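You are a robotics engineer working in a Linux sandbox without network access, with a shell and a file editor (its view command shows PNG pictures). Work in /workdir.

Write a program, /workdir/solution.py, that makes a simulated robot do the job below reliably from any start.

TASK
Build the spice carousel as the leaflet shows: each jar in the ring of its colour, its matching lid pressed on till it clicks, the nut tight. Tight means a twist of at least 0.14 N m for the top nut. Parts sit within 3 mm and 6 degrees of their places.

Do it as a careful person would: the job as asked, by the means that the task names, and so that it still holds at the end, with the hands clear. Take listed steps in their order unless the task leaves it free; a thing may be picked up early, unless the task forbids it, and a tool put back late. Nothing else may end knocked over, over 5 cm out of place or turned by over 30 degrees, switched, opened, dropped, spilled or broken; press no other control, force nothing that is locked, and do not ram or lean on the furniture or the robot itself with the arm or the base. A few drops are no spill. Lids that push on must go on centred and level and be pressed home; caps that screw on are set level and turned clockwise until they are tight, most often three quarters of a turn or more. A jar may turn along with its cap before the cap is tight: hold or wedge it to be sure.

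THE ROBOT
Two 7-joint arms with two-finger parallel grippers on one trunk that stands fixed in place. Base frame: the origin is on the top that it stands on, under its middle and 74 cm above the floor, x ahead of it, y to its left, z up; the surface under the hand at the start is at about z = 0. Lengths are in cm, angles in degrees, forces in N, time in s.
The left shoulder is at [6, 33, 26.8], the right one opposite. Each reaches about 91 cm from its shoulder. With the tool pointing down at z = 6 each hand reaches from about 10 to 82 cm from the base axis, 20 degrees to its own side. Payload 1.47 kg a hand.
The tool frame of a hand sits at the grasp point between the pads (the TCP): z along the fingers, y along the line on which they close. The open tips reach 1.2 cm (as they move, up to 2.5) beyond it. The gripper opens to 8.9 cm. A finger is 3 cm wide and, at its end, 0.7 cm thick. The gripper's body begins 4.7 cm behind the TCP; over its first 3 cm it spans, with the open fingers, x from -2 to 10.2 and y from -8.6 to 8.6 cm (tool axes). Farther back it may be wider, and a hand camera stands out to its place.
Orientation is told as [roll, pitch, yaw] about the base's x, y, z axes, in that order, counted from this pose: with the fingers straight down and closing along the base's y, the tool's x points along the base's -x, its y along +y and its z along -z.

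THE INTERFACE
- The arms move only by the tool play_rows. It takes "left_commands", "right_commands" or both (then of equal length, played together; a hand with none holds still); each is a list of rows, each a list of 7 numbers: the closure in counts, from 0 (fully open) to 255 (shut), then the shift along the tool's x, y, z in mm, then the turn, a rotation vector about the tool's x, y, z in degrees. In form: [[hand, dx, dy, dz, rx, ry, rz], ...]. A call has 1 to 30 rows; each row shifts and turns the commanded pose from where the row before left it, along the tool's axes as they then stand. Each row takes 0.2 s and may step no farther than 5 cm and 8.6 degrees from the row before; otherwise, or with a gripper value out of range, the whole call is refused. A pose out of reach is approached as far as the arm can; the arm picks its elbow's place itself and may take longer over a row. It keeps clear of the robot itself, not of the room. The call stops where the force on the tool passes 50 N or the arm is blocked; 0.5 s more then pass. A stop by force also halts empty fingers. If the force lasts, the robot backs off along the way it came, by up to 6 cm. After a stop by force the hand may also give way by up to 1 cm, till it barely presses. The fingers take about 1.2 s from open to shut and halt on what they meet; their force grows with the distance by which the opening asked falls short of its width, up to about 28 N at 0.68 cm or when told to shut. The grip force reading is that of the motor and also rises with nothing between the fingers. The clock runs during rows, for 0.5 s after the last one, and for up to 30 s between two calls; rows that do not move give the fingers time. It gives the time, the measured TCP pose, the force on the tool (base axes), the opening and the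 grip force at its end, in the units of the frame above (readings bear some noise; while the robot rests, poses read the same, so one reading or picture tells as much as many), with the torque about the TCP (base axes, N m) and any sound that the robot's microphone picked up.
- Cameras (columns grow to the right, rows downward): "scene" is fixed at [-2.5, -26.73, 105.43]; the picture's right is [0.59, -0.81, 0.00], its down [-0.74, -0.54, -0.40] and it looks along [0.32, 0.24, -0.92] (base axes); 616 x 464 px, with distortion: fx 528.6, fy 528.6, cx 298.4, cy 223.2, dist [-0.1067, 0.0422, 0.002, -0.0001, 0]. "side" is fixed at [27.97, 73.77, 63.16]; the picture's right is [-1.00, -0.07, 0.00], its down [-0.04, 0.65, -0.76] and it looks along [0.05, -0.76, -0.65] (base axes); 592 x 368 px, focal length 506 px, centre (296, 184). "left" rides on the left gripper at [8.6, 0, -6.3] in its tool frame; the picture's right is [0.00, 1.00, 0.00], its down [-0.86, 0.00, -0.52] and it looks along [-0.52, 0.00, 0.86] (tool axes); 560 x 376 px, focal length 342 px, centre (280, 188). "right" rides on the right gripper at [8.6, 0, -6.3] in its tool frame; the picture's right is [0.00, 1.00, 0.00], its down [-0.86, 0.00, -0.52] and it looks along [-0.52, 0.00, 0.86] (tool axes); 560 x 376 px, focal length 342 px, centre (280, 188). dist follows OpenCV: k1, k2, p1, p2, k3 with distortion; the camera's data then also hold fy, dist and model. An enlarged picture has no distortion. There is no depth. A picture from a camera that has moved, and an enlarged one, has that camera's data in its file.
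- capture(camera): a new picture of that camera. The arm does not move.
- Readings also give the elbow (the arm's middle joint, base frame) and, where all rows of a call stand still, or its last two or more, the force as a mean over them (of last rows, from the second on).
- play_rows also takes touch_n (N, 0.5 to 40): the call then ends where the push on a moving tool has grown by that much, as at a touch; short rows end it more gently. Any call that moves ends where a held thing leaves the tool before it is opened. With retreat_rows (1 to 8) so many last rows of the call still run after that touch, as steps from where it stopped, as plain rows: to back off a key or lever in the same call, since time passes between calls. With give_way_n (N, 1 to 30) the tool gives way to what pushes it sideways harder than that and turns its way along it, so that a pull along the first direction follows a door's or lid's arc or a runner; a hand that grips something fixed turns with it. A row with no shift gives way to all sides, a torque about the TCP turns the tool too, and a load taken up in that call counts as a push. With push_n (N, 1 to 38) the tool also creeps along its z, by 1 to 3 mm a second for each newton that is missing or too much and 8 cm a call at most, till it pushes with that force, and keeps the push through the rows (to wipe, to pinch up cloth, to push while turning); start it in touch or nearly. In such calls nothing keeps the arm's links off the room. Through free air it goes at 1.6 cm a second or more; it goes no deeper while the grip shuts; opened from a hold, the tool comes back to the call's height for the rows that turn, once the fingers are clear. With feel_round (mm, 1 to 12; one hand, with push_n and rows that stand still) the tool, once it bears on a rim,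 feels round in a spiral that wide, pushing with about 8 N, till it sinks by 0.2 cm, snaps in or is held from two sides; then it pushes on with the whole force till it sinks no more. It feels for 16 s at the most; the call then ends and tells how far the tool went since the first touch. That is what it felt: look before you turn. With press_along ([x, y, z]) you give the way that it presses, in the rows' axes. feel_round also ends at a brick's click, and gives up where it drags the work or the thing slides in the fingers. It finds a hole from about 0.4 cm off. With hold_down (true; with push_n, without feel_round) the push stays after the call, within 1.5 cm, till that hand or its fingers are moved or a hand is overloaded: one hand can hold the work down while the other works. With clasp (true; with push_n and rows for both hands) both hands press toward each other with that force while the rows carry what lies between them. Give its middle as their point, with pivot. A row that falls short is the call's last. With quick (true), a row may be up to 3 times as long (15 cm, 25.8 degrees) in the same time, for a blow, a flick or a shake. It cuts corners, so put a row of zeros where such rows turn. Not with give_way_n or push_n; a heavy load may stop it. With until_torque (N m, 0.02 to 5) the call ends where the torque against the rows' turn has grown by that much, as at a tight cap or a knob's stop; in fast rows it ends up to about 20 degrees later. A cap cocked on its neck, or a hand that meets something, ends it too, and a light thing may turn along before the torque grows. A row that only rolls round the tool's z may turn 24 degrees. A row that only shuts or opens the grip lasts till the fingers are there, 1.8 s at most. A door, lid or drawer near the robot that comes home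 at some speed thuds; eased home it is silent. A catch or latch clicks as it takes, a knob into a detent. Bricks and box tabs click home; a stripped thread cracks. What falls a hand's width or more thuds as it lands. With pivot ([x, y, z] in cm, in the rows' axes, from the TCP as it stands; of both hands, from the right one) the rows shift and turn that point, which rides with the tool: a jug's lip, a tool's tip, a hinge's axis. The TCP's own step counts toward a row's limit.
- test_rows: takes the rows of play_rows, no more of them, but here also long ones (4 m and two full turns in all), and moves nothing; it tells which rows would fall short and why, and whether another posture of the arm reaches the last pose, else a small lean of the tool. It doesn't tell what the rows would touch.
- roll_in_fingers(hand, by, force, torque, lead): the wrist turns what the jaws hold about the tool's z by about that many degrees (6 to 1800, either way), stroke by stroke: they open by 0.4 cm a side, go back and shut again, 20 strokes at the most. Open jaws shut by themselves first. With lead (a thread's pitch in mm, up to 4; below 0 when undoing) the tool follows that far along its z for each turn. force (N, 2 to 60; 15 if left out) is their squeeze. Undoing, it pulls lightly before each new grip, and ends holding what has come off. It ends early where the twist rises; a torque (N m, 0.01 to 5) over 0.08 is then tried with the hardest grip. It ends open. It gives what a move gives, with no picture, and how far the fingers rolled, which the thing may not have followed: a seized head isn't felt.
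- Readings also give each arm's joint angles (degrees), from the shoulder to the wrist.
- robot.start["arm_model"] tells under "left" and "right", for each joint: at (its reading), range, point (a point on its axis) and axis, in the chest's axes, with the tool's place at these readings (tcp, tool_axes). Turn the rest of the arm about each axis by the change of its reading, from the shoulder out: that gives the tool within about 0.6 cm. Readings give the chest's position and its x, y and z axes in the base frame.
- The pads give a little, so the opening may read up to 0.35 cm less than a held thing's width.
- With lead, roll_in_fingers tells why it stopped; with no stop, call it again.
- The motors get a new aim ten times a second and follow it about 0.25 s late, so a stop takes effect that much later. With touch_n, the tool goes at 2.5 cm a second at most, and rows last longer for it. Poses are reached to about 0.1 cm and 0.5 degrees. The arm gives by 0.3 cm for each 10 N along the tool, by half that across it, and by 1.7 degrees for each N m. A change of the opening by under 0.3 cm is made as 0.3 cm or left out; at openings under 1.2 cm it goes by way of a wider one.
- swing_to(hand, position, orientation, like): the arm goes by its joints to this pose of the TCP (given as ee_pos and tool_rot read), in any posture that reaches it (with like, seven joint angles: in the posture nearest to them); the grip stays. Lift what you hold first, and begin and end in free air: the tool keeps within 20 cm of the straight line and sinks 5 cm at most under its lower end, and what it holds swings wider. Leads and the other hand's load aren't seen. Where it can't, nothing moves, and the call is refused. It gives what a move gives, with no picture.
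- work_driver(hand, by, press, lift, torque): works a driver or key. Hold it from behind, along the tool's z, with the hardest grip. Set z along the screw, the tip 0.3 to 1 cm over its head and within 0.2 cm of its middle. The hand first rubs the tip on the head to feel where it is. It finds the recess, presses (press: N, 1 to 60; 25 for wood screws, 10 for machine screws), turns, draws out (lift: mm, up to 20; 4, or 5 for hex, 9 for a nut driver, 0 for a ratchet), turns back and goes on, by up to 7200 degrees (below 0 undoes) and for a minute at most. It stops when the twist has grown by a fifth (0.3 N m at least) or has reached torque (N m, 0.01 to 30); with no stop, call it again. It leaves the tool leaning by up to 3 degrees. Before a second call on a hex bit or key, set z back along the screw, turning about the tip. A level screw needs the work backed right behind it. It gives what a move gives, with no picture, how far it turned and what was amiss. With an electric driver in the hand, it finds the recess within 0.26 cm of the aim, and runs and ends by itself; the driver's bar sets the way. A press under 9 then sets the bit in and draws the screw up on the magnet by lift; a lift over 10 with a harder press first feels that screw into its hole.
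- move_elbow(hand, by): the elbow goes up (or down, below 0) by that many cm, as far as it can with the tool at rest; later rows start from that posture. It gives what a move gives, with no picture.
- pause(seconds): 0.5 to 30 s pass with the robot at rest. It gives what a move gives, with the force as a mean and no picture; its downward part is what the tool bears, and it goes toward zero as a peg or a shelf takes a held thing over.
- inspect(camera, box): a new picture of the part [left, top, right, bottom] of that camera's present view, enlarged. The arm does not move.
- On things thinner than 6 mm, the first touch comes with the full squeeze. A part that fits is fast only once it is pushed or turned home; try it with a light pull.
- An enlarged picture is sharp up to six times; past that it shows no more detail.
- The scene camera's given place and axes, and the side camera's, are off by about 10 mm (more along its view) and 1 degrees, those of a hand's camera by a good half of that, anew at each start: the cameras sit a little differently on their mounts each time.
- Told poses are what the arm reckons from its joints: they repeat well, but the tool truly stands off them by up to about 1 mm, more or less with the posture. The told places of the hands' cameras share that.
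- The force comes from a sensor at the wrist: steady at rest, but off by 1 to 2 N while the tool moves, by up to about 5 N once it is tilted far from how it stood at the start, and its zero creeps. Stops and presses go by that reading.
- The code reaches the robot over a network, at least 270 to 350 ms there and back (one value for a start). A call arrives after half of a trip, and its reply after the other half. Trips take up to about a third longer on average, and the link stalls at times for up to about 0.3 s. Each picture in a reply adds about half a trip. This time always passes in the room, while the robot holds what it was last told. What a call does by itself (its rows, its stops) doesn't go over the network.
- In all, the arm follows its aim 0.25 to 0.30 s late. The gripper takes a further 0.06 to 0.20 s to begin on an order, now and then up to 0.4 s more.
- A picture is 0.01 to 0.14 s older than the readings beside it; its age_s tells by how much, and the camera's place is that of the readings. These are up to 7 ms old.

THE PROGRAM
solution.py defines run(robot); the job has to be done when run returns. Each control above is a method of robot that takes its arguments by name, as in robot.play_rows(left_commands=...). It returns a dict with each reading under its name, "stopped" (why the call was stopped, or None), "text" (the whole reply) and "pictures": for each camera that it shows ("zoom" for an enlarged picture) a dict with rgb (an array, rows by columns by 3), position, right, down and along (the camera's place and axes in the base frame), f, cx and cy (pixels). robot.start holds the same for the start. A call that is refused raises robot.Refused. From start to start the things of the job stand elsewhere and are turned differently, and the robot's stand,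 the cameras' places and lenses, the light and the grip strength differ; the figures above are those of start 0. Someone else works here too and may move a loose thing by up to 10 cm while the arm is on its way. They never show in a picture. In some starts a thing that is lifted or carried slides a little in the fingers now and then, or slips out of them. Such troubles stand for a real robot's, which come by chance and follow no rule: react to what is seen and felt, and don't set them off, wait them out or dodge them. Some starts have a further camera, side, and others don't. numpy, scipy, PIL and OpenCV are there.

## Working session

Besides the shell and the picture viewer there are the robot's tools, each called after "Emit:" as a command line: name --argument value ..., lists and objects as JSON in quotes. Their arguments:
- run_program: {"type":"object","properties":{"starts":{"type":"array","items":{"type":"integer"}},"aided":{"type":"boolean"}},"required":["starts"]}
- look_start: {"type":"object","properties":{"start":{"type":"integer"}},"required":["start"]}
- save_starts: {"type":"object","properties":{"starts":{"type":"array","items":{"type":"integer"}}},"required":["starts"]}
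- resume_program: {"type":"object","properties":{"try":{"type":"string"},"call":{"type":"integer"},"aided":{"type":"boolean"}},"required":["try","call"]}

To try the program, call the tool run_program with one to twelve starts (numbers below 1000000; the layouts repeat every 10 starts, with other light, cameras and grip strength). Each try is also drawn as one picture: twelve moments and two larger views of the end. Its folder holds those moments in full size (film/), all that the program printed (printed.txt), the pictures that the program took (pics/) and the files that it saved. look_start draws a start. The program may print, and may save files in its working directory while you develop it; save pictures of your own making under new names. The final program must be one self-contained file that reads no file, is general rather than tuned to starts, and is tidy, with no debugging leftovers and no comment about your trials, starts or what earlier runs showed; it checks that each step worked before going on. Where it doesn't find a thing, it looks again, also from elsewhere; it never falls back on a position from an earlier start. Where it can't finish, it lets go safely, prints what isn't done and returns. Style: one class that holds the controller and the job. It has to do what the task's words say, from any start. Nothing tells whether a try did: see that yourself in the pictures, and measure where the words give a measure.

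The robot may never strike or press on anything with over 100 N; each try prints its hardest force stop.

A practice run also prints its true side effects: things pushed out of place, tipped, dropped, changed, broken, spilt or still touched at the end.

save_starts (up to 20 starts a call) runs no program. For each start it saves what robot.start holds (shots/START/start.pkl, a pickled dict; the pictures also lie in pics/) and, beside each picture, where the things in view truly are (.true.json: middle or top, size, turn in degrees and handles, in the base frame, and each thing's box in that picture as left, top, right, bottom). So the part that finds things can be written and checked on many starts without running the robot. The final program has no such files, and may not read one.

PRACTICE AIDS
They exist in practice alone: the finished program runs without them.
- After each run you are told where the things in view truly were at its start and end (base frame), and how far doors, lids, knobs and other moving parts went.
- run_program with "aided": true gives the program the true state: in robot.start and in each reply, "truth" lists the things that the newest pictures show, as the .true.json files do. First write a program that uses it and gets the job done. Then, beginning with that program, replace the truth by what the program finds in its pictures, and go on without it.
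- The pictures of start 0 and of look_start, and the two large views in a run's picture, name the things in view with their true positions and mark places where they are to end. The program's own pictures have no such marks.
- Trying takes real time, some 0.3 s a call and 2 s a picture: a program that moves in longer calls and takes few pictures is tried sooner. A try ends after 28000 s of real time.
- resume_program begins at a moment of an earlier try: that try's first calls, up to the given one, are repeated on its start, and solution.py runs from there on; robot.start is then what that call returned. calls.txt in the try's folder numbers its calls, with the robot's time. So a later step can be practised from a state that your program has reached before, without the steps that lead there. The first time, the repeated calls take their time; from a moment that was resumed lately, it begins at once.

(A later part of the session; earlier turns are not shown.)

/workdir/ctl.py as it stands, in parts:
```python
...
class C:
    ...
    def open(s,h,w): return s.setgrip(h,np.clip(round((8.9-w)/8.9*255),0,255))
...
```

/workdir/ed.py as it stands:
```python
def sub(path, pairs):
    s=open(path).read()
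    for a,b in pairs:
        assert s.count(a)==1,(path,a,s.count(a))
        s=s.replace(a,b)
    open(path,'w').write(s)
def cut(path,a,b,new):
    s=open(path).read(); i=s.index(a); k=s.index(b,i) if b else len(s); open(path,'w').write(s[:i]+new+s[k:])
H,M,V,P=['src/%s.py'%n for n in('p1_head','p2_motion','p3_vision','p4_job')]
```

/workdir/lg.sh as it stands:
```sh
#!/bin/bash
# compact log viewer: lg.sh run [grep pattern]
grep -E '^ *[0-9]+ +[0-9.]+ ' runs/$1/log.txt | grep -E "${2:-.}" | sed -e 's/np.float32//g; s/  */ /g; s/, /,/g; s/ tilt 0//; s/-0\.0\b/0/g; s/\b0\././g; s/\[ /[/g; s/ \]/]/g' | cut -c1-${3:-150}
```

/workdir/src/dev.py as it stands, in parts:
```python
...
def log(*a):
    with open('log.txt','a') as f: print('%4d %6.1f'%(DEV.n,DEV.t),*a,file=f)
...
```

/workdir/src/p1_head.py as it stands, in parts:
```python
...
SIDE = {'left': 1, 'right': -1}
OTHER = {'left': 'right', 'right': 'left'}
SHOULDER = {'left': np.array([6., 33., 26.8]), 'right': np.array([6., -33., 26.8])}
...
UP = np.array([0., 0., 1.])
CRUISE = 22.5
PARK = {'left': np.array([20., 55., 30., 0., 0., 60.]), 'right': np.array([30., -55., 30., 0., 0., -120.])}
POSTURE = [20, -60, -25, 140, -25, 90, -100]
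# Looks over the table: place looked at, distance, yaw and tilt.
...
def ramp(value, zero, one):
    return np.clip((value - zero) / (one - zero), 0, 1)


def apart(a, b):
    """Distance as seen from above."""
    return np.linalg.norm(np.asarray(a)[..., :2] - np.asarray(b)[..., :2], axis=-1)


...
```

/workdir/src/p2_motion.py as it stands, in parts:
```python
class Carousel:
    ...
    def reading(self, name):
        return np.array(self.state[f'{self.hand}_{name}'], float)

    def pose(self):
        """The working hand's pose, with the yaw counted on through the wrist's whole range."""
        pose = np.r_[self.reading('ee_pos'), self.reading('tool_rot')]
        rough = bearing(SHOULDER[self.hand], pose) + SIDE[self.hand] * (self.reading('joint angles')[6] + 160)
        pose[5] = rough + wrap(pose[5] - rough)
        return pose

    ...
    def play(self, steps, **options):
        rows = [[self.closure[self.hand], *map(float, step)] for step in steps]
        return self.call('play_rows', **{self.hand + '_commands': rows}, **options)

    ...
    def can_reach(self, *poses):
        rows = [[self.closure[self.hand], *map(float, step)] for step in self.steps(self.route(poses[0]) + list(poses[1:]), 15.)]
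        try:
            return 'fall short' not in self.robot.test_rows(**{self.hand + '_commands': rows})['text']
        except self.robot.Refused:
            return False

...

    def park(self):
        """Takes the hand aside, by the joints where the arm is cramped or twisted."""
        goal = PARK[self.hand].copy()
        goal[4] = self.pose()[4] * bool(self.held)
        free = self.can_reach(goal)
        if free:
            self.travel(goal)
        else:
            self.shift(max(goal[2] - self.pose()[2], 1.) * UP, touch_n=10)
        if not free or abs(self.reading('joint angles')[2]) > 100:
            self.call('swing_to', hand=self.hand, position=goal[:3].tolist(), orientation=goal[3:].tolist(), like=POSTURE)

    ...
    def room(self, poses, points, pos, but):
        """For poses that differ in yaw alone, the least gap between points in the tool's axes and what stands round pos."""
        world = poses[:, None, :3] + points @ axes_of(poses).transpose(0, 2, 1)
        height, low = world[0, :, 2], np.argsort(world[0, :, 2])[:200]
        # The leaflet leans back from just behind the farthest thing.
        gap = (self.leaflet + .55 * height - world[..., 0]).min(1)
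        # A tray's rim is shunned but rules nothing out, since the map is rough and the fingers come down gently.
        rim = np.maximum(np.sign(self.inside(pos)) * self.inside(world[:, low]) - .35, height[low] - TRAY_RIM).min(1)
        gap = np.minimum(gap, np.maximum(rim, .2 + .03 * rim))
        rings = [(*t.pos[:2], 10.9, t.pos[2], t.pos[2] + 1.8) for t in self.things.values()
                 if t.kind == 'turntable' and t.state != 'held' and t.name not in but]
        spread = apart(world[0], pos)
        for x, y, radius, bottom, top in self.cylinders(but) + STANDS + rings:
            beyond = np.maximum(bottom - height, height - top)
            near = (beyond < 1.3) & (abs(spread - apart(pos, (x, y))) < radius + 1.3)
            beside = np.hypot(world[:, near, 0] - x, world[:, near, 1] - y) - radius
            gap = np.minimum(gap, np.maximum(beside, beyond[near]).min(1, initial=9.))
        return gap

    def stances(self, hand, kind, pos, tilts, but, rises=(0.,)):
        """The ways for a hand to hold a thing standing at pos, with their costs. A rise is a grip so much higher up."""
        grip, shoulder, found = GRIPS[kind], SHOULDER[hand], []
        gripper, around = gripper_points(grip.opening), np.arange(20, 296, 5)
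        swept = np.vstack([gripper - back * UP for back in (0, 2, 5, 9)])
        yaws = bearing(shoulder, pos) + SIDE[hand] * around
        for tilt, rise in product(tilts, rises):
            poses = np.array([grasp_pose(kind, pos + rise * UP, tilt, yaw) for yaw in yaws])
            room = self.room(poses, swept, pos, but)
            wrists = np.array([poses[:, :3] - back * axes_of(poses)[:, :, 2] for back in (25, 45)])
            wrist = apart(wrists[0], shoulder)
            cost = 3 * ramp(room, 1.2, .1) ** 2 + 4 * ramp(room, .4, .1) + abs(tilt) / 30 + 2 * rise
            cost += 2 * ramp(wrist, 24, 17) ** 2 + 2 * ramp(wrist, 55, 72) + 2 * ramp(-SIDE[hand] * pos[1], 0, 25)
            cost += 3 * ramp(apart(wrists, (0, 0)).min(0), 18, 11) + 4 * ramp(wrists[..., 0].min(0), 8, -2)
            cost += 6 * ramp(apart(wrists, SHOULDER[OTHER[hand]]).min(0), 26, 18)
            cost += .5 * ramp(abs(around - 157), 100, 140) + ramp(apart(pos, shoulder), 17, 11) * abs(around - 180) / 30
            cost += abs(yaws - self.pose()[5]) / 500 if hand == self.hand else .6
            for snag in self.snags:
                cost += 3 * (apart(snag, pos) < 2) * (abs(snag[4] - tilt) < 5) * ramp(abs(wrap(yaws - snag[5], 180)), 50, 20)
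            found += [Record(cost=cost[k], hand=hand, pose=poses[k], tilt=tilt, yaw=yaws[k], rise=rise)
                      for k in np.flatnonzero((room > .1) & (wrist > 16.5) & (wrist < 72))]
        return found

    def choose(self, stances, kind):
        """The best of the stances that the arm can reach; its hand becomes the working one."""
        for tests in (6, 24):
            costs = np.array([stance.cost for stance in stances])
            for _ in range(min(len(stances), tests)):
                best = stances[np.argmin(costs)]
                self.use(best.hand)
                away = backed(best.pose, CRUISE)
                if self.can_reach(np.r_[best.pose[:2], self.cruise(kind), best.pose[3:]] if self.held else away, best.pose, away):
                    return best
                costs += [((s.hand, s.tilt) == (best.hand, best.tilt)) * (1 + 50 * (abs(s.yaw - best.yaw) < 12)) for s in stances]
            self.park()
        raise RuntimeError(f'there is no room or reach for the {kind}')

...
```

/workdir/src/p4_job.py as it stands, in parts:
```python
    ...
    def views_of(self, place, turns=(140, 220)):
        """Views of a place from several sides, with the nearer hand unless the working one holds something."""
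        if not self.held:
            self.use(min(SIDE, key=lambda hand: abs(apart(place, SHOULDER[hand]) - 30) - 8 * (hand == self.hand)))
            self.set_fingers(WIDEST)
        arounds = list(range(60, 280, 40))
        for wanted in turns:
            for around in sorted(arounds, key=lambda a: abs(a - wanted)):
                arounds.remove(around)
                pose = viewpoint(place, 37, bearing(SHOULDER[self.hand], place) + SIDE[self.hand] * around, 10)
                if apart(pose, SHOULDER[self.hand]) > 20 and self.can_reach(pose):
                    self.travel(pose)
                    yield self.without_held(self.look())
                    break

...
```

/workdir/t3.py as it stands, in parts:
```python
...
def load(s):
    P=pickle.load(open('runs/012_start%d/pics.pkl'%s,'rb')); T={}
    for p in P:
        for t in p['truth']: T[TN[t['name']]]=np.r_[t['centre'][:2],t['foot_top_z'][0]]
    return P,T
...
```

View /workdir/view/a.png

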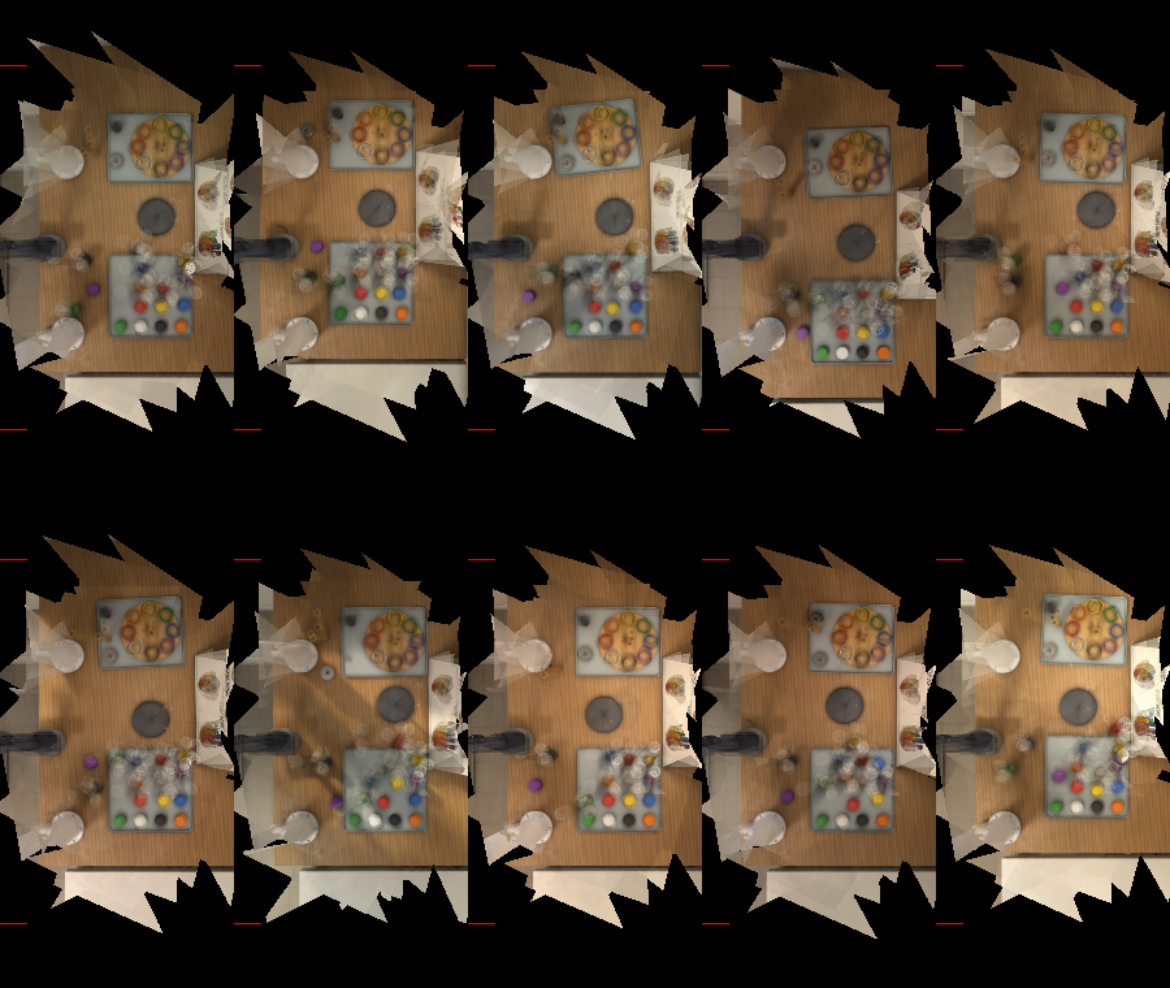

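```bash
cd /workdir; cat > t26.py <<'EOF'
import glob,re,numpy as np,sys
for r in sorted(glob.glob(sys.argv[1])):
    M={int(l.split()[0]):l for l in open(r+'/moves.txt')}; out=[]; worst=0
    for l in open(r+'/log.txt'):
        if ' PICK ' in l:
            n=int(l.split()[0]); k=max(m for m in M if m<=n); h=M[k].split()[3]
            if h in l: out.append(h[0]+str(eval(re.search(r' J (\[[^\]]*\])',M[k]).group(1))[2]))
    for n,l in M.items():
        J=eval(re.search(r' J (\[[^\]]*\])',l).group(1))
        if l.split()[3]=='right':
            y=-33+29.3*np.sin(np.radians(J[1]))*np.sin(np.radians(J[0])); worst=min(worst,y)
    print(r[5:],' '.join(out[:24]),'elbow y %.0f'%worst)
EOF
python3 t26.py 'runs/018*'; awk '$4=="right"' runs/018_start33/moves.txt | head -12 | sed -e 's/ F \[.* J / J /; s/play_rows//; s/, /,/g' | cut -c1-120; python3 -c "
import pickle
for s in (0,3,13,5):
    d=pickle.load(open(f'/workdir/shots/{s}/start.pkl','rb')); print(d['right_joint angles'],d['right_elbow'],d['right_ee_pos'])"
```

```text
018_start21 r26 r1 r47 r44 r60 r20 l37 l27 l25 l23 l29 l32 l32 l43 l36 l31 l-16 l-15 l-20 l-12 elbow y -44
018_start29 r33 r48 r50 r58 r21 l44 l60 l48 l37 l46 l50 l71 l71 l63 l51 l45 l46 l69 l65 l86 elbow y -45
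018_start30 r17 r-27 r-38 r-19 r-46 r-51 l-10 l-7 l-15 l-51 l-66 l-135 l-117 l-97 l-103 l-86 l-68 l-61 l-66 l-29 l-47 l-34 elbow y -60
018_start31 r17 r36 r23 r37 r37 l45 l33 l33 l31 l41 l33 l33 l41 l34 l30 l-20 l-19 l-24 l-15 elbow y -48
018_start32 r27 r46 r36 r56 l14 l25 l23 l15 l16 l16 l16 l23 l35 l26 l24 l25 l31 l24 l28 l38 l-88 elbow y -47
018_start33 r64 r-36 r-84 r-116 r-110 l-16 l-21 l-21 l-17 l-19 l-20 l-92 l-69 l-62 l-53 l-46 l-33 l-28 l-6 l-25 l-14 elbow y -61
018_start34 r33 r56 r50 r55 l9 l12 l3 l1 l0 l10 l19 l23 l30 l24 l4 l16 l33 l39 l59 l56 l102 elbow y -52
018_start35 r15 r33 r27 r34 l5 l10 l2 l-1 l-4 l1 l-77 l-72 l-80 l-36 l-37 l-35 l-28 l-26 l-14 elbow y -49
018_start36 r17 r35 r27 r30 r38 r32 l7 l6 l5 l16 l23 l28 l25 l22 l15 l-5 l7 l16 l18 l26 elbow y -48
018_start37 r16 r45 r31 elbow y -48
018_start38 r26 r43 r39 r56 l9 l12 l6 l4 l2 l9 l18 l21 l-5 l16 l42 l32 l25 l0 l11 l26 l16 l28 elbow y -44
018_start39 r9 r27 r15 r42 r-16 r0 r27 l38 l27 l29 l27 l37 l46 l58 l50 l41 l34 l35 l48 l61 l90 elbow y -52
   1    3.8  right 15 {} [29.96,-55.07,29.97] [0.0,0.0,-120.0] J [-33,-30,-8,133,-4,77,-99] []
  17   29.2  right 15 {} [33.46,-14.76,34.37] [-0.1,19.8,-5.2] J [13,-15,10,112,12,100,-151] []
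  19   32.8  right 11 {} [28.05,-29.21,36.28] [0.1,20.3,-89.8] J [-14,-49,0,135,20,98,-102] []
  21   35.5  right 6 {} [23.87,-6.9,35.11] [0.0,9.5,-130.1] J [-23,-66,39,129,44,100,-40] []
  23   38.6  right 8 {} [28.76,-36.09,31.46] [-0.5,10.0,179.9] J [-46,-65,19,147,24,89,-36] []
  25   42.0  right 10 {} [33.05,-35.34,34.07] [0.1,15.5,100.0] J [-76,-75,40,133,33,99,32] []
  27   45.9  right 13 {} [46.25,-36.54,22.01] [-0.2,0.1,-169.9] J [-76,-29,62,130,28,67,-38] []
  29   49.4  right 10 {} [37.0,-4.98,23.47] [0.2,4.9,-90.0] J [-34,-33,64,128,36,70,-78] []
  32   68.2  right 1 {} [37.0,-5.05,23.44] [0.2,4.9,-90.1] J [-34,-33,64,128,36,70,-78] []
  33   71.5  right 12 {} [23.33,-30.76,22.49] [-0.3,-0.2,177.4] J [-40,-79,29,161,29,96,-28] []
  35   74.1  right 4 {} [23.26,-30.74,12.69] [0.4,0.1,177.7] J [-21,-74,34,177,33,76,-17] []
  37   80.1  right 20 {'touch_n': 4} [23.3,-30.62,3.23] [-0.1,-0.1,177.7] J [52,-104,-90,181,-90,104,55] []
[82.9, -22.8, -50.9, 122.6, -18.3, 73.2, -140.3] [9.0, -41.7, 55.12] [43.26, -16.44, 27.51]
[38.0, -6.4, 4.0, 112.7, 0.4, 73.6, -138.2] [7.31, -31.5, 56.49] [39.07, -2.99, 29.61]
[28.8, 1.6, 5.5, 111.2, -0.2, 67.2, -145.7] [11.11, -29.61, 55.89] [45.91, -5.84, 25.13]
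[82.6, -23.4, -49.5, 119.2, -18.1, 77.2, -140.3] [8.89, -42.01, 55.0] [43.21, -16.56, 29.94]
```

```bash
cd /workdir; for r in 020_start2 020_start5; do ./lg.sh $r 'FAKE bad|STUCK|WANDER|TROUBLE|>>' 200; done; cat > e6.py <<'EOF'
from ed import *
sub(M,[("""            wrist = apart(wrists[0], shoulder)
""","""            wrist = np.linalg.norm(wrists[0] - shoulder, axis=1)
"""),
("""            cost += 2 * ramp(wrist, 24, 17) ** 2 + 2 * ramp(wrist, 55, 72) + 2 * ramp(-SIDE[hand] * pos[1], 0, 25)
""","""            cost += ramp(wrist, 24, 17) + 4 * ramp(wrist, 19.7, 17.5) + 2 * ramp(wrist, 55, 72) + 2 * ramp(-SIDE[hand] * pos[1], 0, 25)
"""),
("""            cost += 6 * ramp(apart(wrists, SHOULDER[OTHER[hand]]).min(0), 26, 18)
""","""            cost += 6 * ramp(apart(wrists, SHOULDER[OTHER[hand]]).min(0), 26, 18) + 9 * ramp(wrists[..., 1].min(0) - WALL, 12, 2)
"""),
("""        gap = (self.leaflet + .55 * height - world[..., 0]).min(1)
""","""        gap = np.minimum(self.leaflet + .55 * height - world[..., 0], world[..., 1] - WALL).min(1)
"""),
("""    def park(self):
        \"\"\"Takes the hand aside, by the joints where the arm is cramped or twisted.\"\"\"
""","""    def raise_elbow(self):
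        if abs(self.reading('joint angles')[2]) > 70:
            with suppress(self.robot.Refused):
                self.state = self.robot.move_elbow(hand=self.hand, by=25)

    def park(self):
        \"\"\"Takes the hand aside, by the joints where the arm is cramped or twisted.\"\"\"
        self.raise_elbow()
"""),
("""        for tests in (6, 24):
""","""        self.raise_elbow()
        for tests in (6, 24):
""")])
sub(H,[("CRUISE = 22.5\n","CRUISE = 22.5\nWALL = -69.  # The table stands in a corner, with a wall to the right.\n")])
sub(P,[("if apart(pose, SHOULDER[self.hand]) > 20 and self.can_reach(pose):","if apart(pose, SHOULDER[self.hand]) > 20 and pose[1] > WALL + 14 and self.can_reach(pose):")])
EOF
python3 e6.py; python3 build.py; grep -n "'play_rows'\|h+'_commands'" src/dev.py | head -3 | cut -c1-80
```

```text
 636 1450.3 FAKE bad nut [-.7 11.4 .] 22.6 there is no room or reach for the nut
 750 1715.5 FAKE bad washer [11.8 17.1 .] 16.9 the fingers met something beside the fake washer
 502 1087.0 FAKE bad lid [.6 11. .] 22.7 there is no room or reach for the lid
 766 1612.7 FAKE bad lid [-.1 24. .] 10.9 there is no room or reach for the lid
1300 lines
50:                with open('moves.txt','a') as o: print('%4d %6.1f'%(DEV.n,DEV
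```

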